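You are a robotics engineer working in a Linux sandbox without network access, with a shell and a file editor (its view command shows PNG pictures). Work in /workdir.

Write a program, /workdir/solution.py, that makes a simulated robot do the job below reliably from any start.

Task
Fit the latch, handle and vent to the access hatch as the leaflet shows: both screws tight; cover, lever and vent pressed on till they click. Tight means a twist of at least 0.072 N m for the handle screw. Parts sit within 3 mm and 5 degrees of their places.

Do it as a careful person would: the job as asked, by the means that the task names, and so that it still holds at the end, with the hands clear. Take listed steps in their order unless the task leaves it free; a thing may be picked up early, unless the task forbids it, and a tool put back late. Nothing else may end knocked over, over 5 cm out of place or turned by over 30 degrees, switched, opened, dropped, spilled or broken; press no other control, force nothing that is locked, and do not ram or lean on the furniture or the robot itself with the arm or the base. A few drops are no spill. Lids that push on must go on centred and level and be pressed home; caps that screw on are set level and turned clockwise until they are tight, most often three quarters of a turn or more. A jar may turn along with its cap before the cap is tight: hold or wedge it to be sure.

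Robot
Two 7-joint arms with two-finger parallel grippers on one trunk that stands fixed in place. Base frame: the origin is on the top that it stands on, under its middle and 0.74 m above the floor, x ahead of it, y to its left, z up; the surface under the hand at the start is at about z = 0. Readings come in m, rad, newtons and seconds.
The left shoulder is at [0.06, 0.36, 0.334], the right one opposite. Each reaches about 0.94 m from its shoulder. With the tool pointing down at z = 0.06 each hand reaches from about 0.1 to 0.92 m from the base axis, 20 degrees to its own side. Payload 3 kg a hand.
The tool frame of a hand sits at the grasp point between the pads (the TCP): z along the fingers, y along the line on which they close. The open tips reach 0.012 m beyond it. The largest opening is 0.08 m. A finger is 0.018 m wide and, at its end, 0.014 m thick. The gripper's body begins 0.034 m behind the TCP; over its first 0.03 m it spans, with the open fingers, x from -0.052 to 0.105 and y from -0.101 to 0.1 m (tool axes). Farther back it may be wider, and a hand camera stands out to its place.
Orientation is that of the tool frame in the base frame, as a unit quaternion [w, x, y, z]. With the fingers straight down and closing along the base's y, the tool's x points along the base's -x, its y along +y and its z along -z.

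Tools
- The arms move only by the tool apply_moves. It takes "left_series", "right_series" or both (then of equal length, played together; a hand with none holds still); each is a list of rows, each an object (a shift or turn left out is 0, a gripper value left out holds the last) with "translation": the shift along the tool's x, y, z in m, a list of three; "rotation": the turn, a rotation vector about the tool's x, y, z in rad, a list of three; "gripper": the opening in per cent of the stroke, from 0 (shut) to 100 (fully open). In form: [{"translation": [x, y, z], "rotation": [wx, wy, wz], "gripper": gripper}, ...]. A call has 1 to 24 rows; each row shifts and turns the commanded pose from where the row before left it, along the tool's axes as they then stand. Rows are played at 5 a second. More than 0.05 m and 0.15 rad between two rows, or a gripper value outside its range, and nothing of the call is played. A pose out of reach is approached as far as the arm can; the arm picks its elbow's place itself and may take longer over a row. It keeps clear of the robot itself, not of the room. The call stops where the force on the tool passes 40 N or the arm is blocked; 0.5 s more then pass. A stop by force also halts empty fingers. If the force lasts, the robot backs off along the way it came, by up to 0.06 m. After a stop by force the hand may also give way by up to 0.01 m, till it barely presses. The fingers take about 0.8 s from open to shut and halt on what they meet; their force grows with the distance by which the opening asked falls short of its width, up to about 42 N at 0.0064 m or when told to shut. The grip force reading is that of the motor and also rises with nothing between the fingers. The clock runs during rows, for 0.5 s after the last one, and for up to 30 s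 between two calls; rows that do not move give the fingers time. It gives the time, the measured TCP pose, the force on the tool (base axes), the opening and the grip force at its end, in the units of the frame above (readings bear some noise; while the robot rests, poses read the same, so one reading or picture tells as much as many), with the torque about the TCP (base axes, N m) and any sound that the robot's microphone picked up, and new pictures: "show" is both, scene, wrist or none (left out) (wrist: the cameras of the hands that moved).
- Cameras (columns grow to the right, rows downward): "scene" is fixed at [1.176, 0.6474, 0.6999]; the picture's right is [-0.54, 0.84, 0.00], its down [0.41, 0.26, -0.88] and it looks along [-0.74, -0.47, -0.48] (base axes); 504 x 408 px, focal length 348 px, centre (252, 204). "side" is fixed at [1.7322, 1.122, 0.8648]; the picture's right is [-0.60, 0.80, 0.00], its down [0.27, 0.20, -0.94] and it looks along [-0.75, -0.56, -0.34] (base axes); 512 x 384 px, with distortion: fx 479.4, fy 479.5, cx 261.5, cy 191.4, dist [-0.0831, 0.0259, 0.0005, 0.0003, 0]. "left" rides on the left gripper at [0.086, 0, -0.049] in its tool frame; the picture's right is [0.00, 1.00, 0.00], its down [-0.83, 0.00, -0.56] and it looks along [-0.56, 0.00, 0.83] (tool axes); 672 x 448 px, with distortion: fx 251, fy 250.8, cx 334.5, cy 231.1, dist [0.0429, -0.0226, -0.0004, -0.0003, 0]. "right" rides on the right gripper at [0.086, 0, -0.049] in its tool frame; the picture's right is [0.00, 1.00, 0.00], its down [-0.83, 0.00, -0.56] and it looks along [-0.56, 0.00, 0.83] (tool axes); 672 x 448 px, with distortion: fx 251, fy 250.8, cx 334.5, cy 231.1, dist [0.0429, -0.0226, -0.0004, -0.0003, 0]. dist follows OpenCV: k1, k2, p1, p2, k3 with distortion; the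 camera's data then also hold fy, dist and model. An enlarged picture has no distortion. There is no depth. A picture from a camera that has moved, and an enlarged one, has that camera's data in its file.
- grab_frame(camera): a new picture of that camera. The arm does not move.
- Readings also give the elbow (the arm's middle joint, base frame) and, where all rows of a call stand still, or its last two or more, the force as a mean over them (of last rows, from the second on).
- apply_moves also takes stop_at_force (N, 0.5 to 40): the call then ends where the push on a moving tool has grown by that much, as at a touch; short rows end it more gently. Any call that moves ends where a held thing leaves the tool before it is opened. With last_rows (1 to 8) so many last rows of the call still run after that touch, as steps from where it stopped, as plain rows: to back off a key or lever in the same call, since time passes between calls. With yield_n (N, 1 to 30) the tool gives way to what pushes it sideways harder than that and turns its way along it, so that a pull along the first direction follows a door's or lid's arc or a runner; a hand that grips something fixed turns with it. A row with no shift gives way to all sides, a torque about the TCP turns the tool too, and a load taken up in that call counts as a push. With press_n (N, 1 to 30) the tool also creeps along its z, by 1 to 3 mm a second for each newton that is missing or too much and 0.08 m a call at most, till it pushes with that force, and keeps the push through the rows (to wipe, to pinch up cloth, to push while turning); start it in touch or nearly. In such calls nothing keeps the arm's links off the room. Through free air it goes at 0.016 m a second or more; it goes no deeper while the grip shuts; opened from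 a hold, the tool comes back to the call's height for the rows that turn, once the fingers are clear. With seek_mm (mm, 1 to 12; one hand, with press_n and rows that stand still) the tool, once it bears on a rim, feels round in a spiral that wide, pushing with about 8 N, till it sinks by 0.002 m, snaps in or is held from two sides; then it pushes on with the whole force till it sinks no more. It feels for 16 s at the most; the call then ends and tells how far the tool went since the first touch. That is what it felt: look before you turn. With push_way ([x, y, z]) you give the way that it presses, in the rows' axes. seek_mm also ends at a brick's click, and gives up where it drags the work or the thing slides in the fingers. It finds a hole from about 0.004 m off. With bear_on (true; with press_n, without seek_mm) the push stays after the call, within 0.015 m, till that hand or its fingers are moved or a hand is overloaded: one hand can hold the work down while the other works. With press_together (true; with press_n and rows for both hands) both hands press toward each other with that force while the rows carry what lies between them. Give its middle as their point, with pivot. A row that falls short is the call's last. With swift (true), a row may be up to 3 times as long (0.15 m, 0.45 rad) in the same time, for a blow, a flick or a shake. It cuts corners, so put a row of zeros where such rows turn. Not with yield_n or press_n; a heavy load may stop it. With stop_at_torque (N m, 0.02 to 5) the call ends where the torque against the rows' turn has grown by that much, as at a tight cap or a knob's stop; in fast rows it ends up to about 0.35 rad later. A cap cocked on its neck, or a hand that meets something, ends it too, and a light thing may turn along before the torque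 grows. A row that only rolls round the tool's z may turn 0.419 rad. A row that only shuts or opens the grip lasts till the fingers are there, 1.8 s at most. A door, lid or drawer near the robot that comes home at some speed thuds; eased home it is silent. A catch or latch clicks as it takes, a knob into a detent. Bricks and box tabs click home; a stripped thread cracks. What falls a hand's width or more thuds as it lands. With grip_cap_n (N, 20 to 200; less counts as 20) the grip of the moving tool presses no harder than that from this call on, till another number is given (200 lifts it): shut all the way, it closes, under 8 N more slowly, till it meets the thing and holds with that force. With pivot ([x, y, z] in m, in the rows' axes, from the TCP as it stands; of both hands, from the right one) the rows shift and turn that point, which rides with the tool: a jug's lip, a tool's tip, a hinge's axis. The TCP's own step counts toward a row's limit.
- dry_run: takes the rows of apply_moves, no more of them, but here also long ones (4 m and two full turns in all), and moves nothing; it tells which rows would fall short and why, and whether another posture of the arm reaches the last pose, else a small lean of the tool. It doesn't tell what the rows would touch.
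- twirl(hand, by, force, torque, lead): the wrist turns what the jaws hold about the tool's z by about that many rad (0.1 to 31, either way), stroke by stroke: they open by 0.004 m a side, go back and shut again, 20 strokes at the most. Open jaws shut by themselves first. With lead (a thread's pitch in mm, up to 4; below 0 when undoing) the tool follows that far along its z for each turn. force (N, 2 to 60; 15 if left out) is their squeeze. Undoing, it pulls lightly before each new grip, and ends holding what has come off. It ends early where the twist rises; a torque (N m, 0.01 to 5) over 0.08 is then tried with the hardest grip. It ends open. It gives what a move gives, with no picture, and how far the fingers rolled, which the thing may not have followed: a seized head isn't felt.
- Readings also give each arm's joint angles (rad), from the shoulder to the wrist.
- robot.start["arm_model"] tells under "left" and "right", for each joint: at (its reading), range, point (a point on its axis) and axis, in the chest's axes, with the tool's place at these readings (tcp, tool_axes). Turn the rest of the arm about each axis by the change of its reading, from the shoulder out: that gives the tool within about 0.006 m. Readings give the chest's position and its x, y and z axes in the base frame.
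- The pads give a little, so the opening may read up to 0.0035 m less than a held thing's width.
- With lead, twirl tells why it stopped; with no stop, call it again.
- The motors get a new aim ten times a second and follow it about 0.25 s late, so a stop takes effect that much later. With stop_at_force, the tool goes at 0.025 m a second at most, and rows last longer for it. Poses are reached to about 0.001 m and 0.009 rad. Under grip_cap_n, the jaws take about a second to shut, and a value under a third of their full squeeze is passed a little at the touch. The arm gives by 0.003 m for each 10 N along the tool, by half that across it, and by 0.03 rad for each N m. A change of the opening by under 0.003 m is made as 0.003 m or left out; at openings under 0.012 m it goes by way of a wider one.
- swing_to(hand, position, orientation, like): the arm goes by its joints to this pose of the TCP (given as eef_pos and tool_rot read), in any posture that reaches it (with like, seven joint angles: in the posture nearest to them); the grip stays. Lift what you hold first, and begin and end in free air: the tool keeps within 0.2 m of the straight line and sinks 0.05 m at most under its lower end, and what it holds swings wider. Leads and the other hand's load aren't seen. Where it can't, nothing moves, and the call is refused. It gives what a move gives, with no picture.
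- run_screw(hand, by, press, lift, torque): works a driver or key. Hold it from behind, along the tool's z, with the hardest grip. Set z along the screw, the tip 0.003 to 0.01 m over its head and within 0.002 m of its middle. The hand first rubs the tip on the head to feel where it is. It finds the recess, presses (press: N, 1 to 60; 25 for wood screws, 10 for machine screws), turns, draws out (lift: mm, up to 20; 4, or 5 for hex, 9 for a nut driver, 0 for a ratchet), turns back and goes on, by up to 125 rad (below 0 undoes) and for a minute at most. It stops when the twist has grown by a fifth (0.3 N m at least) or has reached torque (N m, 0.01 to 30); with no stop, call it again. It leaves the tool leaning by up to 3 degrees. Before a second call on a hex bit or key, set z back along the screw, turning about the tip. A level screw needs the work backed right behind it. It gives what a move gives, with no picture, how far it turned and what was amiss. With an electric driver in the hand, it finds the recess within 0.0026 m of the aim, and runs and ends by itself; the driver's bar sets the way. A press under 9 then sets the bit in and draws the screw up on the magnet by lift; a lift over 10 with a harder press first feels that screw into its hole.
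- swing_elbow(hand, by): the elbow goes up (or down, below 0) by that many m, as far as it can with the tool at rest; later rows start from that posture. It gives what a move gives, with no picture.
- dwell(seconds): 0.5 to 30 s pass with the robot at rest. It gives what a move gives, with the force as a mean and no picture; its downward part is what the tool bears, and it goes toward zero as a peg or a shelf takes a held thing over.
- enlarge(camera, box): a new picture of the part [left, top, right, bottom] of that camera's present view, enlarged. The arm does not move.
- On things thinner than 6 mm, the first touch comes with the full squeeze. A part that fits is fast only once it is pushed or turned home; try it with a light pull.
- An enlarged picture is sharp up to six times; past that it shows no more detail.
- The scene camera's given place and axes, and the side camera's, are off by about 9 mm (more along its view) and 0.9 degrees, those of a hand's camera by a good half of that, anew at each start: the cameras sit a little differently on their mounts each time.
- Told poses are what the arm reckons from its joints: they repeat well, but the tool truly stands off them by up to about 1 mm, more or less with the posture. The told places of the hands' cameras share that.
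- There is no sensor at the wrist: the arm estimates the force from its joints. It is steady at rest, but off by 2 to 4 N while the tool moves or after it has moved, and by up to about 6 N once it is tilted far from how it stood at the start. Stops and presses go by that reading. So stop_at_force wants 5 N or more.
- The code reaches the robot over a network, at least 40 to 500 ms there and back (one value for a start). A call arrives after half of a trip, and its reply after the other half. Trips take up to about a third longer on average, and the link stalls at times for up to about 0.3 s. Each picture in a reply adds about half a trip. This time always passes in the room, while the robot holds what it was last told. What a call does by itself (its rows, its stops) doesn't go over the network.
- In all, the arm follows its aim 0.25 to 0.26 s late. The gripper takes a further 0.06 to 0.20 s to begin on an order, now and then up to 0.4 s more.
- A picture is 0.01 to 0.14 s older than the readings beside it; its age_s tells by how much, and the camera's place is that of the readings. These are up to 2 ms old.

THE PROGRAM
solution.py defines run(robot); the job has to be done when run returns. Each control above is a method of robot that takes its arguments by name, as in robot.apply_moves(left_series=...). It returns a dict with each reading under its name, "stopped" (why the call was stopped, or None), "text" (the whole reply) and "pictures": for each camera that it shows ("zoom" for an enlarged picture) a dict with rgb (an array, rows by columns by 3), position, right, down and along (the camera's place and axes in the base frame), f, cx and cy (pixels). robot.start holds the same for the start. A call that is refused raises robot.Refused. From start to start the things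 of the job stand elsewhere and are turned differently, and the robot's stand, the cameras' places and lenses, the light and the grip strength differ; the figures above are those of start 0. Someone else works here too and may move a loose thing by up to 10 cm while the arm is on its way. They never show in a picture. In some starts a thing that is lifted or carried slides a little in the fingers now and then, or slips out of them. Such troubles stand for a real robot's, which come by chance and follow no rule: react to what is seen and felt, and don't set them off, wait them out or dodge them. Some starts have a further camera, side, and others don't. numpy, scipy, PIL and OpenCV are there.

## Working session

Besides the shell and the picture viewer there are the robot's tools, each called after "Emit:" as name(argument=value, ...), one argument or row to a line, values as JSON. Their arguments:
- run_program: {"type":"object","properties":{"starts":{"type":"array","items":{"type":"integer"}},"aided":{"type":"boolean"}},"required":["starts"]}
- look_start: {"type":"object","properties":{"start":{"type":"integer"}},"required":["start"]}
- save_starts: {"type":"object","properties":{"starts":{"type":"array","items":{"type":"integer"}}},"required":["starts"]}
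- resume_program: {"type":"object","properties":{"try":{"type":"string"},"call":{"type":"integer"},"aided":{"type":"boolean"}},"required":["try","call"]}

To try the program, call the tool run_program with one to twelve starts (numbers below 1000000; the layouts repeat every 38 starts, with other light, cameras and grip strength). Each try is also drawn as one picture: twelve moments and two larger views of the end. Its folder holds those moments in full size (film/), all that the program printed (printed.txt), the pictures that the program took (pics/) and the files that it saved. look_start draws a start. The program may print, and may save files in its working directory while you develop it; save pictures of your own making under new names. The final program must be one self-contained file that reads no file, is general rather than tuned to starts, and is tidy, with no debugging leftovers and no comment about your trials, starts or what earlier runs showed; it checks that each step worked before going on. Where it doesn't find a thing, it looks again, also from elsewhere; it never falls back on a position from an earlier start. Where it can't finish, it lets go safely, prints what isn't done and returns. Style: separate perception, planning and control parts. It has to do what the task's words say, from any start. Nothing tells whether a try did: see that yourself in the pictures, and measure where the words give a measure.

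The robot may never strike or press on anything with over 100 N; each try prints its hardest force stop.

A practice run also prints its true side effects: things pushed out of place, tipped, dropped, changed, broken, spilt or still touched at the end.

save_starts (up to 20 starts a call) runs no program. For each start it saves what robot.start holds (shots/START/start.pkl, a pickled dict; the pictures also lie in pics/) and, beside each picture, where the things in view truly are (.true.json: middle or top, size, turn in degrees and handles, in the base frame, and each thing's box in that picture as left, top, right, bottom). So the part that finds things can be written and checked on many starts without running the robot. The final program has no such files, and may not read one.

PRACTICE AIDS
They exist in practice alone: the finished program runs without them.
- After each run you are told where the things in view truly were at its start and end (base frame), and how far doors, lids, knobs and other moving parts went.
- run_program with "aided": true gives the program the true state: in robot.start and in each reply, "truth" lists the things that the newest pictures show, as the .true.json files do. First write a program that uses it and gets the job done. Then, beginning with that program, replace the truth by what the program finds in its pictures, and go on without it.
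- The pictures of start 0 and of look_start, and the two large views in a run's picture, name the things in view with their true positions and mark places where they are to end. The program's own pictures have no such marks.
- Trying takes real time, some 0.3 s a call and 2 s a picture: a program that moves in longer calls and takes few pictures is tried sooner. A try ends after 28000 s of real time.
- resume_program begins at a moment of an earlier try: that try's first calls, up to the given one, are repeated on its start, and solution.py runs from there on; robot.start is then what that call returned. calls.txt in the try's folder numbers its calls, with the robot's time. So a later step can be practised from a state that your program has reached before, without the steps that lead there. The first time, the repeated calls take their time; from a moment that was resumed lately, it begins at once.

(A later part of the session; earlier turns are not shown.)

```bash
cd /workdir; cat src/e_planning.py
```

```text
# ======================================================================================
# Planning: clearance and routes
# ======================================================================================

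class Trouble(Exception):
    """A step did not work as it was planned."""


class Unreachable(Trouble):
    """The arm has no way to where it is wanted."""


class Slid(Trouble):
    """A part no longer sits in the fingers as the plan has it."""


class Thing:
    """A part with its last known pose, which is None while it is lost or held."""

    def __init__(self, name, kind, pose=None, seat=None):
        self.name, self.kind, self.pose, self.seat = name, kind, pose, seat
        self.fitted = False
        self.is_tight = False
        self.presses = self.misses = 0
        self.taken_from = None
        self.last_place = None

    @property
    def middle(self):
        return apply(self.pose, self.kind.middle)


class World:
    """What is known about the room."""

    MAST = (False, shift(-0.03, 0, 0.5), np.array([0.11, 0.07, 0.5]))
    UNSEEN = (False, shift(0.85, 0, 0), np.array([0.65, 1.2, 0.37]))
    BENCH_TOP = np.array([[-0.2, -0.1], [0.57, 0.27]])

    def __init__(self):
        self.bench = None
        self.is_surveyed = False
        self.hatch, self.driver = Thing("hatch", HATCH), Thing("driver", DRIVER)
        self.parts = [Thing(seat.name, seat.kind, seat=seat) for seat in SEATS]
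        self.things = [self.hatch, self.driver, *self.parts]
        self.arms = {}
        self.sounds = ""

    def riders(self):
        """The parts that are in or on the hatch."""
        return [part for part in self.parts if part.fitted or part.pose is not None
                and is_inside(False, np.array([0.125, 0.095, 0.2]), apply(inverse(self.hatch.pose), part.middle))]

    def loose(self):
        return [part for part in self.parts if part.pose is not None and not part.fitted]

    def move_hatch(self, pose):
        for part in self.riders():
            part.pose = rigid(pose @ inverse(self.hatch.pose) @ part.pose)
        self.hatch.pose = rigid(pose)

    def shapes(self, without=()):
        """The holders and the things, each with its pose."""
        fixed = [] if self.bench is None else [(HOLDERS, self.bench), (LEAFLET, self.bench)]
        return fixed + [(t.kind.shape, t.pose) for t in self.things if t.pose is not None and t not in without]

    def solids(self, without=()):
        return [solid for shape, pose in self.shapes(without) for solid in shape.placed(pose)]

    def obstacles(self, side, without=()):
        fixed = [self.UNSEEN] if self.bench is None else SURROUNDINGS.placed(self.bench)
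        if self.bench is not None and not self.is_surveyed:
            fixed.append((True, self.bench, np.array([0.06, 0.06, 0.24])))
        others = [solid for other, solids in self.arms.items() if other != side for solid in solids]
        return Solids(fixed + [self.MAST] + others + self.solids(without))

    def overhang(self, points):
        """How far points lie beyond the edge of the bench."""
        local = apply(inverse(self.bench), points)[..., :2]
        return np.maximum(self.BENCH_TOP[0] - local, local - self.BENCH_TOP[1]).max(-1)


class Solids:
    """Boxes and cylinders, with the distances of other things from them."""

    def __init__(self, placed):
        self.round, self.poses, self.halves = (np.array(column) for column in zip(*placed))
        self.spans = self.extents(slice(None), self.poses[:, :3, :3])

    def distances(self, points):
        axes = self.poses[:, :3, :3]
        local = points @ np.hstack(list(axes)) - np.einsum("oj,oji->oi", self.poses[:, :3, 3], axes).ravel()
        local = np.abs(local).reshape(points.shape[:-1] + (-1, 3))
        local[..., self.round, 0] = np.hypot(local[..., self.round, 0], local[..., self.round, 1])
        local[..., self.round, 1] = 0
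        beyond = local - self.halves
        return np.linalg.norm(np.maximum(beyond, 0), axis=-1) + np.minimum(beyond.max(-1), 0)

    def extents(self, index, axes):
        """How far solids reach along axes that are given in their own frames."""
        sizes = np.abs(axes) * self.halves[index, None]
        return sizes[..., 2] + np.where(self.round[index, None], np.hypot(sizes[..., 0], sizes[..., 1]),
                                        sizes[..., 0] + sizes[..., 1])

    def lowest(self, poses):
        """The height of our lowest point, for each pose that we may be put in."""
        placed = np.asarray(poses)[:, None] @ self.poses
        return (placed[..., 2, 3] - self.extents(slice(None), placed[..., 2:3, :3])[..., 0]).min(1)

    def gaps(self, others, poses, far=0.03, enough=-np.inf):
        """For each pose of the other solids and each of these, at least how far it is from all of ours.

        A pose is not looked at further once one of its gaps is found to be under enough.
        """
        placed = np.asarray(poses)[:, None] @ others.poses
        centres, spans = placed[..., :3, 3], others.extents(slice(None), placed[..., :3, :3])
        gaps = np.full(placed.shape[:2], far)
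        for o, pose in enumerate(self.poses):
            offsets = centres - pose[:3, 3]
            n, k = np.nonzero(np.all(np.abs(offsets) - spans - self.spans[o] < gaps[..., None], -1)
                              & (gaps.min(1, keepdims=True) >= enough))
            if not len(n):
                continue
            theirs, offset = placed[n, k, :3, :3].transpose(0, 2, 1) @ pose[:3, :3], offsets[n, k] @ pose[:3, :3]
            apart = np.full(len(n), -np.inf)
            for axes_of in (self.face_axes, self.edge_axes):
                near = np.nonzero(apart < gaps[n, k])[0]
                if len(near):
                    axes = axes_of(theirs[near], offset[near])
                    along = np.abs(axes @ offset[near, :, None])[..., 0] - self.extents([o], axes)
                    along -= others.extents(k[near], axes @ theirs[near].transpose(0, 2, 1))
                    apart[near] = np.maximum(apart[near], along.max(1))
            gaps[n, k] = np.minimum(gaps[n, k], apart)
        return gaps

    @staticmethod
    def face_axes(theirs, offset):
        radial = unit(offset[:, None] * (1, 1, 0) + 1e-7)
        return np.concatenate([np.broadcast_to(np.eye(3), theirs.shape), theirs, radial], 1)

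    @staticmethod
    def edge_axes(theirs, _):
        return unit(np.concatenate([theirs @ skew(axis) for axis in np.eye(3)], 1) + 1e-7)


@functools.lru_cache(maxsize=None)
def hand_solids(millimetres):
    return Solids(hand_shape(millimetres * MM).solids)


class Space:
    """The room that one arm has, with its fingers at some opening and maybe a load between them.

    A load is a kind and its pose in the tool frame.
    """

    BODY_MARGIN = np.where(np.arange(len(hand_shape(0).solids)) < 8, 0, 2 * MM)
    ARM_MARGIN = 8 * MM
    FREE = 12 * MM
    CLUTTER = 56 * MM

    def __init__(self, world, arm, opening, load=None, without=()):
        self.world, self.arm, self.load = world, arm, load
        self.obstacles = world.obstacles(arm.side, without)
        self.hand = hand_solids(round(opening / MM))
        self.carried = None if load is None else Solids(load[0].shape.placed(load[1]))

    def hand_gaps(self, poses):
        return (self.obstacles.gaps(self.hand, poses) - self.BODY_MARGIN).min(1)

    def gaps(self, poses):
        """The clearance in free air, which begins above whatever may lie on the bench unnoticed."""
        gaps = np.minimum(self.hand_gaps(poses), self.hand.lowest(poses) - self.CLUTTER)
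        if self.load is not None:
            gaps = np.min([gaps, self.obstacles.gaps(self.carried, poses).min(1), self.carried.lowest(poses) - self.CLUTTER], 0)
        return gaps

    def arm_gaps(self, joints):
        """The clearance of the links from the room, and of forearm and hand from the arm's own foot."""
        arm, links = self.arm, self.arm.links(joints)
        centres, tools = arm.spheres(links), links[:, 7] @ arm.tool
        moving, lower, outer = arm.sphere_links >= 2, arm.sphere_links <= 2, arm.sphere_links >= 5
        room = self.obstacles.distances(centres[:, moving]).min(-1) - arm.radii[moving]
        own = (np.linalg.norm(centres[:, outer, None] - centres[:, None, arm.sphere_links <= 1], axis=-1)
               - arm.radii[outer, None] - arm.radii[arm.sphere_links <= 1])
        in_tool = (centres[:, lower] - tools[:, None, :3, 3]) @ tools[:, :3, :3]
        hand = self.hand.distances(in_tool).min(-1) - arm.radii[lower]
        return np.min([room.min(1) - self.ARM_MARGIN, own.min((1, 2)), hand.min(1)], 0)

    def postures(self, *poses):
        """Postures at the first pose from which the arm can glide through the others, and their costs.

        In a glide the arm goes on to whichever posture is nearest.
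        """
        later = None
        for index, pose in reversed(list(enumerate(poses))):
            joints = self.arm.postures(pose)
            costs = np.where(self.arm.slack(joints) > 0.02, 0.0, np.inf)
            if later is not None:
                distance, angle = difference(pose, poses[index + 1])
                nearest = np.linalg.norm(joints[:, None] - later[0], axis=-1).argmin(1)
                is_smooth = np.abs(joints - later[0][nearest]).max(1) < 0.2 + 6 * distance + 1.5 * angle
                costs = np.maximum(costs, np.where(is_smooth, later[1][nearest], np.inf))
            good = np.nonzero(costs < np.inf)[0]
            if len(good):
                gaps = self.arm_gaps(joints[good])
                crowding = np.where(gaps < 0, np.inf, 1.5 * np.maximum(1 - gaps / (20 * MM), 0))
                costs[good] = np.maximum(costs[good], self.arm.strain(joints[good]) + crowding)
            later = joints, costs
            if not np.any(costs < np.inf):
                break
        return joints[costs < np.inf], costs[costs < np.inf]

    def best_posture(self, now, *poses):
        """The best of these postures for an arm that comes from the given one, and its cost."""
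        joints, costs = self.postures(*poses)
        if not len(joints):
            return None, np.inf
        costs = costs + 0.3 * np.abs(joints - now).max(1) + 0.1 * np.linalg.norm(joints - now, axis=1)
        return joints[np.argmin(costs)], costs.min()

    def lifted(self, pose, least=0.0):
        """The pose raised till the hand is in free air, or None."""
        poses = np.array([moved(pose, EZ * height) for height in np.arange(least, least + 0.24, 0.01)])
        free = np.nonzero(self.gaps(poses) > self.FREE + 4 * MM)[0]
        return poses[free[0]] if len(free) else None

    def can_swing(self, a, b):
        shares = np.linspace(0, 1, 3 + int(np.abs(b - a).sum() / 0.06))
        joints = a + shares[:, None] * (b - a)
        tools = self.arm.links(joints)[:, 7] @ self.arm.tool
        places = tools[:, :3, 3]
        line = places[0] + shares[:, None] * (places[-1] - places[0])
        if np.linalg.norm(places - line, axis=1).max() > 0.16 or places[:, 2].min() < line[:, 2].min() - 0.04:
            return False
        if self.load is not None:
            overhang, leans = self.world.overhang(places), np.arccos(-tools[:, 2, 2].clip(-1, 1))
            if overhang.max() > max(overhang[[0, -1]].max() + 5 * MM, -0.04):
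                return False
            if leans.max() > leans[[0, -1]].max() + 25 * DEG:
                return False
        for gaps, wanted in ((self.gaps(tools), self.FREE), (self.arm_gaps(joints), 0)):
            if gaps.min() < min(wanted, gaps[0] - 1 * MM):
                return False
        return True

    def stops_between(self, a, b, random):
        """Postures that a route may pass through, in ever wider batches."""
        ends = [self.arm.forward(a), self.arm.forward(b)]
        for wide in (0, 0, 0.5, 1, 1, 1.5, 1.5):
            batch = []
            for share, height in itertools.product((0, 0.25, 0.5, 0.75, 1), (0.04, 0.12)):
                near = np.clip(a + share * (b - a) + random.normal(0, 0.5 * wide, 7), self.arm.low, self.arm.high)
                pose = self.arm.forward(near)
                pose[:3, 3] = blend(*ends, share)[:3, 3] + random.normal(0, 0.01 + 0.05 * wide, 3)
                pose[2, 3] = max(pose[2, 3], 0.05) + height * (1 + wide)
                pose = self.lifted(pose)
                joints = [] if pose is None else self.postures(pose)[0]
                if len(joints):
                    batch.append(joints[np.argmin(np.linalg.norm(joints - near, axis=1))])
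            yield batch

    def route(self, a, b):
        """The postures to swing through from a to b, or None."""
        if self.can_swing(a, b):
            return [b]
        nodes, checked = [a, b], {(0, 1): False}
        for batch in self.stops_between(a, b, np.random.default_rng(1)):
            nodes += batch
            heights = np.array([self.arm.forward(node)[2, 3] for node in nodes])
            costs = 0.8 + 1.35 * np.abs(np.array(nodes)[:, None] - nodes).max(-1) + (2 if self.load is None else 6) * heights
            while True:
                for edge, passable in checked.items():
                    costs[edge] = costs[edge] if passable else np.inf
                before = csgraph.dijkstra(costs, indices=0, return_predecessors=True)[1]
                if before[1] < 0:
                    break
                chain = [1]
                while chain[0]:
                    chain.insert(0, before[chain[0]])
                for i, j in zip(chain, chain[1:]):
                    if (i, j) not in checked:
                        checked[i, j] = self.can_swing(nodes[i], nodes[j])
                    if not checked[i, j]:
                        break
                else:
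                    return [nodes[i] for i in chain[1:]]
        return None
```

```bash
cd /workdir; cat src/f_choices.py
```

```text
# ======================================================================================
# Planning: views and grasps
# ======================================================================================

def downward(yaw, pitch=0.0):
    """The tool pointing down with its camera facing along yaw; pitch turns the camera downward."""
    return rotations(EZ, yaw) @ rotations(EY, pitch) @ np.diag([-1.0, 1.0, -1.0])


def cheapest(space, now, options, count=1, limit=12):
    """Of options (cost, poses), so many of the best that the arm can reach, as (cost, poses, posture)."""
    found = []
    for cost, poses in sorted(options, key=lambda option: option[0]):
        if len(found) >= limit or len(found) >= count and cost >= found[count - 1][0]:
            break
        posture, strain = space.best_posture(now, *poses)
        if posture is not None:
            found = sorted([*found, (cost + strain, poses, posture)], key=lambda option: option[0])
    return found[:count]


def plan_views(hand, points, distance, slant, earlier=(), azimuth=None, without=()):
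    """Tool poses that show the points well, and from another side than earlier eyes did."""
    space, solids, middle = hand.space(), hand.world.solids(without), points.mean(0)
    offset = place_of(hand.TOLD_MOUNT)
    options = []
    for around, lean, scale in itertools.product(np.arange(16) * math.pi / 8, (0, -14 * DEG, 14 * DEG), (1, 1.4, 1.9)):
        way = bearing(around, slant + lean)
        eye = middle + way * distance * scale
        cost = 5 * hidden(points, eye, solids).mean() + abs(lean) + 1.5 * (scale - 1)
        cost += sum(4 * max(0.0, 0.8 - angle_between(way, other - middle)) for other in earlier)
        cost += 0 if azimuth is None else 2 * abs(wrap(around - azimuth))
        rotation = downward(around + math.pi, max(0.0, 26 * DEG - slant - lean) + min(0.0, 45 * DEG - slant - lean))
        pose = frame(eye - rotation @ offset, rotation)
        if hand.load is not None:
            cost += 8 * pose[2, 3] + 30 * max(0.0, hand.world.overhang(place_of(pose)) + 0.06)
        options.append((cost + 0.2 * difference(pose, hand.pose)[1], [pose]))
    free = space.gaps([poses[0] for _, poses in options]) > Space.FREE + 5 * MM
    return cheapest(space, hand.joints, itertools.compress(options, free), 4)


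def plan_rest(hand):
    """A pose high over the arm's own foot, out of the other arm's way."""
    side = np.sign(hand.arm.shoulder[1])
    return frame(hand.arm.shoulder + (0.27, 0.14 * side, 0.17), downward(0.5 * side))


class Grasps:
    """Ways to hold a part: tool poses in its frame, the points pinched, the widths there and costs."""

    TIP = 12 * MM

    def __init__(self, rows):
        self.poses, self.points, self.widths, self.costs = (np.array(column) for column in zip(*rows))

    @classmethod
    def in_use(cls, hand):
        return cls([(inverse(hand.load[1]), np.zeros(3), hand.opening + 1 * MM, 0.0)])


@functools.lru_cache(maxsize=None)
def grasps_of(kind):
    """All the ways to hold a kind of part in which only the pads touch it."""
    rows, own = [], Solids(kind.shape.solids)
    for rank, (point, axis, width, past) in enumerate(kind.pinches):
        spots = [(0, depth) for depth in np.linspace(3 * MM, Grasps.TIP - past, 7 if past < 9 * MM else 1)]
        spots += [(side * 4.5 * MM, depth * MM) for side in (-1, 1) for depth in (5, 8.4) if 0 < past < 9 * MM]
        poses, costs = [], []
        for sign, angle, (across, depth) in itertools.product((1, -1), np.arange(48) * 7.5 * DEG, spots):
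            rotation = rotations(axis, angle) @ axes_from(np.cross(axis, EY if axis[0] == 1 else EX), sign * axis)
            shallow = (depth - 3 * MM) / max(Grasps.TIP - past - 3 * MM, 1 * MM)
            poses.append(frame(point - rotation @ (across, 0, depth), rotation))
            costs.append(0.15 * rank + 0.8 * shallow ** 2 + 40 * abs(across))
        gaps = own.gaps(hand_solids(round(width / MM + 3)), poses)
        clear = (gaps[:, 4:].min(1) > 1 * MM) & (gaps[:, :4].min(1) > 0.8 * MM)
        rows += [(poses[i], point, width, costs[i]) for i in np.nonzero(clear)[0]]
    return Grasps(rows)


Reach = collections.namedtuple("Reach", "cost grasp held opening tool out over is_nudged")


class Access:
    """The ways in which a hand can get at a part that is at some pose, to take it or to leave it there.

    Empty, the hand comes from "out" or goes there; with the part it passes through "over".
    The part travels the given way for its last stretch. With a nudge, a turn about the vertical
    and a shift toward one finger, the hand stands off by so much and the closing fingers move the part.
    """

    def __init__(self, hand, kind, pose, play, without=(), way=-0.03 * EZ, grasps=None, wanted=True, nudge=(0, 0)):
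        self.hand, self.kind, self.pose, self.way, self.without = hand, kind, pose, way, without
        self.grasps = grasps = grasps or grasps_of(kind)
        self.part, self.solved, self.is_nudged = Solids(kind.shape.placed(pose)), {}, any(nudge)
        copies = pose @ np.array(kind.symmetries)
        upward = np.einsum("ci,gij->gcj", copies[:, 2, :3], grasps.poses[:, :3, :3])
        lean, roll = np.arccos(-upward[..., 2].clip(-1, 1)), np.arcsin(np.abs(upward[..., 1]).clip(0, 1))
        most_roll = 8 * DEG if kind.is_round and len(grasps.costs) > 1 else 40 * DEG
        possible = (lean < 62 * DEG) & (roll < most_roll) & np.reshape(wanted, (-1, 1))
        self.grasp, self.copy = np.nonzero(possible)
        self.costs = 0.6 * (lean[possible] / (30 * DEG)) ** 2 + 2 * roll[possible]
        self.tools = copies[self.copy] @ grasps.poses[self.grasp]
        room = play + 2 * abs(nudge[1]) + min(2 * kind.radius, 0.06) * math.sin(abs(nudge[0]))
        self.openings = np.minimum(grasps.widths[self.grasp] + room, hand.FULL_OPENING)
        if self.is_nudged:
            points = np.einsum("nij,nj->ni", copies[self.copy, :3, :3], grasps.points[self.grasp]) + copies[self.copy, :3, 3]
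            self.tools[:, :3, 3] -= points
            self.tools = turn(EZ, nudge[0]) @ self.tools
            self.tools[:, :3, 3] += points + unit(self.tools[:, :3, 1] * (1, 1, 0)) * nudge[1]
        self.obstacles = hand.world.obstacles(hand.side, without)
        for opening in set(self.openings):
            these = np.nonzero(self.openings == opening)[0]
            self.costs[these] += self.tightness(opening, self.tools[these])
        self.priors = np.full(len(grasps.costs), np.inf)
        np.minimum.at(self.priors, self.grasp, self.costs)
        self.usable = self.priors < np.inf

    def tightness(self, opening, tools):
        fingers = hand_solids(round(opening / MM))
        gaps = self.obstacles.gaps(fingers, tools, 8 * MM, 0.0) - Space.BODY_MARGIN
        tips, body = gaps[:, :4].min(1), gaps[:, 4:].min(1)
        free = (tips > 0.5 * MM) & (body > 0)
        if self.is_nudged and free.any():
            free[free] = self.part.gaps(fingers, tools[free], 2 * MM).min(1) > 1.5 * MM
        return np.where(free, 0.4 * np.maximum(1 - tips / (2 * MM), 0) + 0.5 * np.maximum(1 - body / (6 * MM), 0), np.inf)

    def way_out(self, space, tool):
        """The poses by which the empty hand gets clear: straight up, or first back along the fingers."""
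        for back in (0, 0.025, 0.045, 0.08):
            turning = tool @ shift(z=-back)
            poses = [blend(tool, turning, share) for share in np.linspace(0, 1, 7)[1:-1]]
            poses += [moved(turning, EZ * height) for height in np.arange(0, 0.25, 0.01)]
            from_part = self.part.gaps(space.hand, poses).min(1)
            # Fingers that had to back out from under the part must be well clear of it before they rise.
            from_part[5:] -= 6 * MM * bool(back)
            gaps = np.minimum(space.hand_gaps(poses), from_part)
            free = np.nonzero(np.minimum(gaps, space.hand.lowest(poses) - Space.CLUTTER)[8:] > Space.FREE + 4 * MM)[0]
            if len(free) and gaps[:8 + free[0]].min() > 0:
                return [turning, poses[8 + free[0]]] if back else [poses[8 + free[0]]]
        return None

    def way_over(self, space, tool):
        """The poses by which the hand gets clear with the part. It may brush what the part lay against."""
        start = moved(tool, -self.way)
        upright = self.way[2] < 0
        for back in (0, 0.025, 0.045, 0.08) if upright else (0,):
            lifted = tool if back else start
            turning = moved(lifted, EZ * 3 * MM) @ shift(z=-back) if back else start
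            over = space.lifted(turning)
            if over is not None:
                poses = [blend(a, b, share) for a, b in ((tool, turning), (turning, over)) for share in np.arange(1, 9) / 8]
                brushing = self.obstacles.gaps(space.carried, [tool, *poses]).min(1)
                if space.hand_gaps(poses).min() > -0.5 * MM and brushing.min() > min(brushing[0], 0) - 2 * MM:
                    return [turning, over]
        return None

    def reach(self, row):
        hand, index, tool = self.hand, self.grasp[row], self.tools[row]
        empty = Space(hand.world, hand.arm, self.openings[row], None, self.without)
        held = inverse(self.kind.symmetries[self.copy[row]] @ self.grasps.poses[index])
        loaded = Space(hand.world, hand.arm, self.grasps.widths[index], (self.kind, held), self.without)
        if self.is_nudged:
            before, after = (self.obstacles.gaps(loaded.carried, [pose]).min() for pose in (self.pose @ inverse(held), tool))
            if after < min(before, 0) - 1.5 * MM:
                return None
        if not len(empty.postures(tool)[0]):
            return None
        out = self.way_out(empty, tool)
        over = out and self.way_over(loaded, tool)
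        if not over:
            return None
        cost = self.costs[row] + empty.best_posture(hand.joints, *out[::-1], tool, *over)[1]
        return Reach(cost, index, held, self.openings[row], tool, out, over, self.is_nudged) if cost < np.inf else None

    def solve(self, index):
        """The best reach with one of the grasps, or None."""
        if index not in self.solved:
            rows, best = np.nonzero((self.grasp == index) & (self.costs < np.inf))[0], None
            priors = self.costs[rows] + [0.3 * difference(self.tools[row], self.hand.pose)[1] for row in rows]
            for prior, row in sorted(zip(priors, rows)):
                if best is not None and prior >= best.cost:
                    break
                reach = self.reach(row)
                best = reach if best is None or reach and reach.cost < best.cost else best
            self.solved[index] = best
        return self.solved[index]


class Choice:
    """Accesses to several places as one. Each comes with the cost of choosing it."""

    def __init__(self, options):
        self.options, self.grasps = options, options[0][1].grasps
        self.priors = np.min([cost + access.priors for cost, access in options], 0)
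        self.usable = self.priors < np.inf

    def solve(self, index):
        reaches = [reach._replace(cost=reach.cost + cost) for cost, access in self.options
                   if access.usable[index] and (reach := access.solve(index))]
        return min(reaches, key=lambda reach: reach.cost, default=None)


def best_transfer(*accesses, patience=40):
    """The cost and the reaches of the best grasp that serves at all the places, or None."""
    grasps = accesses[0].grasps
    priors = grasps.costs + sum(access.priors for access in accesses)
    best, found = None, 0
    for _ in range(patience):
        index = np.argmin(priors)
        if priors[index] == np.inf or best is not None and (priors[index] > best[0] - 0.5 or found > 5):
            break
        reaches = list(itertools.takewhile(bool, (access.solve(index) for access in accesses)))
        alike = np.einsum("gij,ij->g", grasps.poses[:, :3, :3], grasps.poses[index, :3, :3]) > 2.9
        priors[alike] += 0.05 if len(reaches) == len(accesses) else 0.7
        priors[index] = np.inf
        if len(reaches) == len(accesses):
            found += 1
            cost = grasps.costs[index] + sum(reach.cost for reach in reaches)
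            best = (cost, *reaches) if best is None or cost < best[0] else best
    return best
```

```bash
cd /workdir; cat src/f_moves.py
```

```text
# ======================================================================================
# Planning: getting a part from where it lies to its seat
# ======================================================================================

# How far above its place a part may be let go where the fingertips would touch first.
RAISES = (0, 1 * MM, 2.5 * MM)
# A screw is led as deep into its hole as the fingertips allow, since it may tip over as it drops.
SCREW_RAISES = (-3.5 * MM, -2 * MM, -1 * MM, *RAISES, 4.5 * MM)


def nudges(kind):
    """The nudges that the part will follow, the smallest first."""
    most = {SCREW: 45, LEVER: 15}.get(kind, 0 if kind.is_round else 30)
    shifts = [0] if kind is SPINDLE else [0, -12 * MM, 12 * MM, -24 * MM, 24 * MM]
    pairs = itertools.product(np.arange(-most, most + 1, 15) * DEG, shifts)
    return sorted(pairs, key=lambda nudge: abs(nudge[0]) + 25 * abs(nudge[1]))


def sources(hand, part, without=()):
    """The accesses to a loose part that leave room for the hand, the plainest first."""
    for nudge in nudges(part.kind):
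        for play in (8 * MM,) if any(nudge) else (8 * MM, 4 * MM):
            access = Access(hand, part.kind, part.pose, play, [part, *without], nudge=nudge)
            if access.usable.any():
                yield access


def release_pose(world, part):
    return world.hatch.pose @ moved(part.seat.home, part.seat.short)


def seated_like(world, part, pose):
    """The pose of the part at its seat that is most like the given one."""
    return min((world.hatch.pose @ part.seat.home @ copy for copy in part.kind.symmetries),
               key=lambda home: difference(home, pose)[1])


def misfit(world, part, pose):
    """How far a part at that pose is beside its way into the seat, how far short of home, and by what angle."""
    home, way = seated_like(world, part, pose), world.hatch.pose[:3, :3] @ unit(part.seat.way)
    offset = apply(pose, part.kind.middle) - apply(home, part.kind.middle)
    angle = angle_between(pose[:3, 2], home[:3, 2]) if part.kind.is_round else difference(pose, home)[1]
    return np.linalg.norm(np.cross(offset, way)), -offset @ way, angle


def may_be_at_seat(world, part):
    if part.pose is None:
        seat = place_of(world.hatch.pose @ part.seat.home)
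        return part.last_place is None or np.linalg.norm((part.last_place - seat)[:2]) < 0.06
    aside, out, angle = misfit(world, part, part.pose)
    return aside < 6 * MM and -6 * MM < out < 0.04 and angle < 20 * DEG


def is_on_spindle(world, pose):
    return np.linalg.norm((place_of(pose) - place_of(world.hatch.pose @ SPINDLE_AXIS))[:2]) < 8 * MM and pose[2, 2] > 0.9


def drooping_like(world, pose):
    """The pose near the given one in which the lever rests on the spindle before it is pressed on."""
    quarters = round(yaw_of(inverse(world.hatch.pose) @ pose) / (90 * DEG))
    return world.hatch.pose @ SPINDLE_AXIS @ flat(0, 0, 71 * MM, quarters * 90 * DEG) @ turn(EY, 6 * DEG)


def has_shifted(kind, before, after, tolerance):
    return np.linalg.norm(apply(before, kind.corners) - apply(after, kind.corners), axis=1).max() > tolerance


def anchor_of(world, part):
    """The thing that shows best where the part's seat is."""
    kind = {SCREW: PLATE, COVER: PLATE, LEVER: COVER}.get(part.kind)
    return next((other for other in world.parts if other.kind is kind), world.hatch)


def shows_enough(hand, kind, grasps):
    """With which grasps the hand's camera can tell where a part is. A screw must point past its own head."""
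    if kind is not SCREW:
        return True
    cosines = unit(grasps.poses[:, :3] @ hand.TOLD_MOUNT[:, 3])[:, 2]
    return (cosines < math.cos(13 * DEG)) & (cosines > math.cos(65 * DEG)) & (grasps.widths < 15 * MM)


def holds_neck(poses):
    """Whether tools at these poses in the lever's frame hold it by the neck from above, and so can press it on."""
    return (np.hypot(poses[..., 0, 3], poses[..., 1, 3]) < 9 * MM) & (poses[..., 2, 2] < -math.cos(25 * DEG))


def seat_accesses(hand, part, without=(), grasps=None, raised=0.0):
    """The accesses to a part's seat, with their costs. The lever can also wait there for a better grip."""
    grasps, world = grasps or grasps_of(part.kind), hand.world
    pose, way = moved(release_pose(world, part), EZ * raised), world.hatch.pose[:3, :3] @ part.seat.way
    options = [(0, 0, shows_enough(hand, part.kind, grasps))]
    if part.kind is LEVER:
        waiting = [(4, 0, ~holds_neck(grasps.poses))] + [(7, yaw, True) for yaw in (90, 180, 270)]
        is_waiting = part.pose is not None and is_on_spindle(world, part.pose)
        options = [(0, 0, holds_neck(grasps.poses))] + [(cost + 10 * is_waiting, *rest) for cost, *rest in waiting]
    return [(cost, Access(hand, part.kind, pose @ turn(EZ, yaw * DEG), 5 * MM, [part, *without], way, grasps, wanted))
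            for cost, yaw, wanted in options]


def plan_delivery(hand, part):
    """The reach by which the part that the hand holds gets to its seat."""
    for raised in SCREW_RAISES if part.kind is SCREW else RAISES:
        transfer = best_transfer(Choice(seat_accesses(hand, part, (), Grasps.in_use(hand), raised)))
        if transfer:
            return transfer[1]
    return None


def still_serves(hand, part, reach, tool):
    """Whether a reach to a part's seat can be used with the tool at another pose, as the part is held by now."""
    distance, angle = difference(inverse(reach.held), inverse(hand.load[1]))
    return distance < 5 * MM and angle < 10 * DEG and hand.space(reach.opening, [part]).hand_gaps([tool])[0] > -1 * MM


def plan_leaving(hand, part, pose, way=-0.03 * EZ):
    """The cost and the reach by which the part that the hand holds gets to a pose."""
    for raised in RAISES:
        transfer = best_transfer(Access(hand, part.kind, moved(pose, EZ * raised), 5 * MM, [part], way, Grasps.in_use(hand)))
        if transfer:
            return transfer[0] + 400 * raised, transfer[1]
    return None


def stopovers(world, part):
    """Poses in which the part can wait on the hatch's top, clear of its holes and of what is on it."""
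    kind, others = part.kind, Solids(world.solids([part, world.hatch]))
    own = Solids(kind.shape.solids)
    spots = ((-40, -42), (45, 50), (-62, -48), (65, 52)) if kind.radius < 0.05 else ((-25, -45), (30, 45), (0, 0))
    for (x, y), up, step in itertools.product(spots, kind.ups, range(1 if kind in (VENT, CASSETTE) else 12)):
        yaw = 150 * DEG * step
        pose = world.hatch.pose @ kind.lying(up, x * MM, y * MM, yaw, HATCH_TOP + 0.5 * MM)
        corners = apply(inverse(world.hatch.pose) @ pose, kind.corners)[:, :2]
        if np.all(np.abs(corners) < (0.135, 0.105)) and others.gaps(own, [pose]).min() > 8 * MM:
            yield pose


def parking_places(world, part, keep_out):
    """Poses on the bench, with room around them and away from the solids that are to be kept clear."""
    kind = part.kind
    grid = apply(world.bench, [(x, y, 0) for x in np.arange(-0.08, 0.55, 0.015) for y in np.arange(-0.06, 0.25, 0.015)])
    low = Solids(world.solids([part]) + keep_out).distances(grid + 10 * MM * EZ).min(1) - kind.radius
    high = Solids(world.solids([part]) + keep_out).distances(grid + 70 * MM * EZ).min(1) - kind.radius
    room = np.min([low, 0.6 * high, 0.02 - 1.5 * (world.overhang(grid) + kind.radius)], 0)
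    up = max(kind.ups, key=lambda up: up @ (part.pose[2, :3] if part.pose is not None else EZ))
    for rank in range(5):
        best = np.argmax(room)
        if room[best] > 3 * MM:
            for step in range(1 if kind in (VENT, CASSETTE) else 8):
                yield rank, kind.lying(up, *grid[best, :2], yaw_of(world.bench) + 135 * DEG * step, 0.5 * MM)
        room[np.linalg.norm(grid - grid[best], axis=1) < 0.04] = -1


def as_held(hand, pose):
    """The pose in which the held part is when the fingers come straight down at the place of another pose."""
    kind, held = hand.load
    tool = frame((0, 0, Grasps.TIP), downward(yaw_of(pose)))
    lowest = min(apply(tool @ held, kind.corners)[:, 2].min(), 0)
    offset = apply(pose, kind.middle) - apply(tool @ held, kind.middle)
    return moved(tool @ held, (*offset[:2], apply(pose, kind.corners)[:, 2].min() + 1 * MM - lowest))


def rank_stopovers(hand, part, seat):
    """The stopovers with the cost of getting on from there.

    Those from which the part can go straight to its seat come first, then those that lie most like them.
    """
    onward = [Access(hand, part.kind, pose, 8 * MM, [part], wanted=seat.usable) for pose in stopovers(hand.world, part)]
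    good = []
    for access in sorted(onward, key=lambda access: np.min(seat.grasps.costs + access.priors + seat.priors))[:16]:
        transfer = best_transfer(access, seat, patience=8)
        good += [(transfer[0], access.pose)] if transfer else []
    ups = [pose[2, :3] for _, pose in good] or [EZ]
    rest = [(20 + 10 * min(angle_between(access.pose[2, :3], up) for up in ups), access.pose) for access in onward]
    return sorted(good + rest, key=lambda place: round(place[0], 1))


def plan_putting(hand, part, places, source=None):
    """The reaches at the source (if the part is not held yet) and at the best of the places (cost, pose)."""
    best, found = (np.inf,), 0
    for cost, pose in places:
        if cost + 1 > best[0] or found >= 4:
            break
        if source is None:
            transfer = plan_leaving(hand, part, pose)
        else:
            transfer = best_transfer(source, Access(hand, part.kind, pose, 5 * MM, [part], wanted=source.usable),
                                     patience=8)
        if transfer:
            best, found = min(best, (cost + transfer[0], *transfer[1:]), key=lambda option: option[0]), found + 1
    return best[1:]


def plan_fetch(hand, part, places, seat=None):
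    """The reach by which to take a part so that it can go to its seat, or else to one of places()."""
    for source in itertools.islice(sources(hand, part), 6):
        direct = seat and best_transfer(source, seat)
        if direct:
            return direct[1]
        reaches = best_transfer(source) and plan_putting(hand, part, places(), source)
        if reaches:
            return reaches[0]
    return None


def some_reaches(accesses, count=40):
    """Reaches with the hand turned in many different ways."""
    found = []
    for access in itertools.islice(accesses, 8):
        costs = access.costs + access.grasps.costs[access.grasp]
        while costs.min() < np.inf and len(found) < count:
            row = np.argmin(costs)
            found += filter(None, [access.reach(row)])
            costs[np.einsum("nij,ij->n", access.tools[:, :3, :3], access.tools[row, :3, :3]) > 2.97] = np.inf
    return found


def swept_by(reach, kind):
    """The solids of hand and part along a reach."""
    hand = hand_shape(reach.opening)
    return ([solid for pose in (reach.tool, *reach.out) for solid in hand.placed(pose)]
            + [solid for pose in (reach.tool, *reach.over) for solid in kind.shape.placed(pose @ reach.held)])


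def blockers_of(solids, things):
    """The things that are in the way of the solids."""
    return [thing for thing in things
            if Solids(solids).gaps(Solids(thing.kind.shape.solids), [thing.pose]).min() < 2.5 * MM]


# ======================================================================================
# Planning: moving the hatch
# ======================================================================================

def hatch_solids(world):
    """The hatch with all that is in or on it, in its own frame."""
    riders = [solid for part in world.riders() for solid in part.kind.shape.placed(inverse(world.hatch.pose) @ part.pose)]
    return HATCH.shape.solids + riders


def leaves_seats_free(world, hatches):
    """For which of the hatch's poses the hand has room at all the seats that are still empty."""
    room, free = Solids(SURROUNDINGS.placed(world.bench) + world.solids([world.hatch, *world.parts])), True
    for part in (part for part in world.parts if not part.fitted and part.kind in (LATCH, COVER, VENT)):
        if part.kind is LATCH:
            tools = [frame((-0.062, 0.17, 0.035), downward(yaw)) for yaw in (90 * DEG, -90 * DEG)]
        else:
            tools = [frame((*part.seat.home[:2, 3], 0.065), downward(yaw * DEG)) for yaw in (0, 90, 180, 270)]
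        gaps = [room.gaps(hand_solids(30 if part.kind is LATCH else 70), hatches @ tool, 0.02, 0.0).min(1) for tool in tools]
        free &= np.sum(np.array(gaps) > 8 * MM, 0) >= (2 if part.kind is COVER else 1)
    return free


def hatch_path(start, goal):
    distance, angle = difference(start, goal)
    count = max(2, math.ceil(distance / 0.02 + angle / (10 * DEG)))
    return np.array([blend(start, goal, share) for share in np.linspace(0, 1, count + 1)])


def plan_drag(hand, path, without=()):
    """How the hand can drag the hatch furthest along the path: its poses, the wall's width and the posture."""
    world, best = hand.world, None
    for (point, yaw, width), flip in itertools.product(HATCH_WALLS, (0, math.pi)):
        space = Space(world, hand.arm, width + 8 * MM, None, [world.hatch, *world.riders(), *without])
        grasp = frame(point, downward(yaw + flip))
        tools = path @ grasp
        lift = EZ * 45 * MM
        riders = hatch_solids(world)[len(HATCH.shape.solids):]
        if riders and Solids(riders).gaps(space.hand, [grasp]).min() < 3 * MM:
            continue
        free = np.minimum(space.hand_gaps(tools), space.hand_gaps([moved(tool, lift) for tool in tools])) > 5 * MM
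        count = len(tools) if free.all() else int(np.argmin(free))
        while count > 1:
            posture, cost = space.best_posture(hand.joints, moved(tools[0], lift), *tools[:count],
                                               moved(tools[count - 1], lift))
            if posture is not None:
                best = min(best or (np.inf,), (cost - 10 * count, tools[:count], width, posture), key=lambda o: o[0])
                break
            count -= 1 + count // 5
    return best and best[1:]


def plan_hatch_move(hand, wishes=()):
    """A path for the hatch to where its seats are free and it keeps out of one of the wishes (lists of solids).

    Also gives the loose parts that have to go first, and the solids that they have to stay away from.
    """
    world, start = hand.world, hand.world.hatch.pose
    own, movable = Solids(hatch_solids(world)), [world.hatch, *world.parts]
    fixed = Solids(SURROUNDINGS.placed(world.bench)[1:] + world.solids(movable))
    steps = np.arange(-9, 10) * 15 * MM
    moves = np.array(list(itertools.product(steps, steps, np.arange(-11, 12) * 15 * DEG)))
    goals = np.array([flat(*(start[:3, 3] + (x, y, 0)), yaw_of(start) + yaw) for x, y, yaw in moves])
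    costs = np.hypot(moves[:, 0], moves[:, 1]) + 0.1 * np.abs(moves[:, 2])
    corners = apply(inverse(world.bench), np.einsum("nij,cj->nci", goals[:, :3, :3], HATCH.corners[:8]) + goals[:, None, :3, 3])
    keep = np.nonzero(np.all(corners[..., :2] < world.BENCH_TOP[1], (1, 2)) & (costs > 0))[0]
    keep = keep[fixed.gaps(Solids(HATCH.shape.solids[:1]), goals[keep], 0.01).min(1) > 4 * MM]
    keep = keep[leaves_seats_free(world, goals[keep])]
    if wishes:
        keep = keep[np.any([Solids(wish).gaps(own, goals[keep], 0.01, 0.0).min(1) > 8 * MM for wish in wishes], 0)]
    loose, options = [part for part in world.loose() if part not in world.riders()], []
    for index in keep[np.argsort(costs[keep])][:300]:
        path = hatch_path(start, goals[index])
        gaps = fixed.gaps(own, path, 0.01).min(1)
        if gaps.min() > min(gaps[0] - 1 * MM, 3 * MM):
            in_the_way = []
            for part in loose:
                gaps = Solids(part.kind.shape.placed(part.pose)).gaps(own, path, 0.01).min(1)
                in_the_way += [part] * bool(gaps.min() < min(gaps[0] - 1 * MM, 6 * MM))
            options.append((costs[index] + 0.07 * len(in_the_way), path, in_the_way))
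    for _, path, in_the_way in sorted(options, key=lambda option: option[0])[:40]:
        done = 1
        while done < len(path) and (drag := plan_drag(hand, path[done - 1:], in_the_way)):
            done += len(drag[0]) - 1
        if done == len(path):
            yield path, in_the_way, [solid for pose in path for solid in HATCH.shape.placed(pose)[:1]]
```

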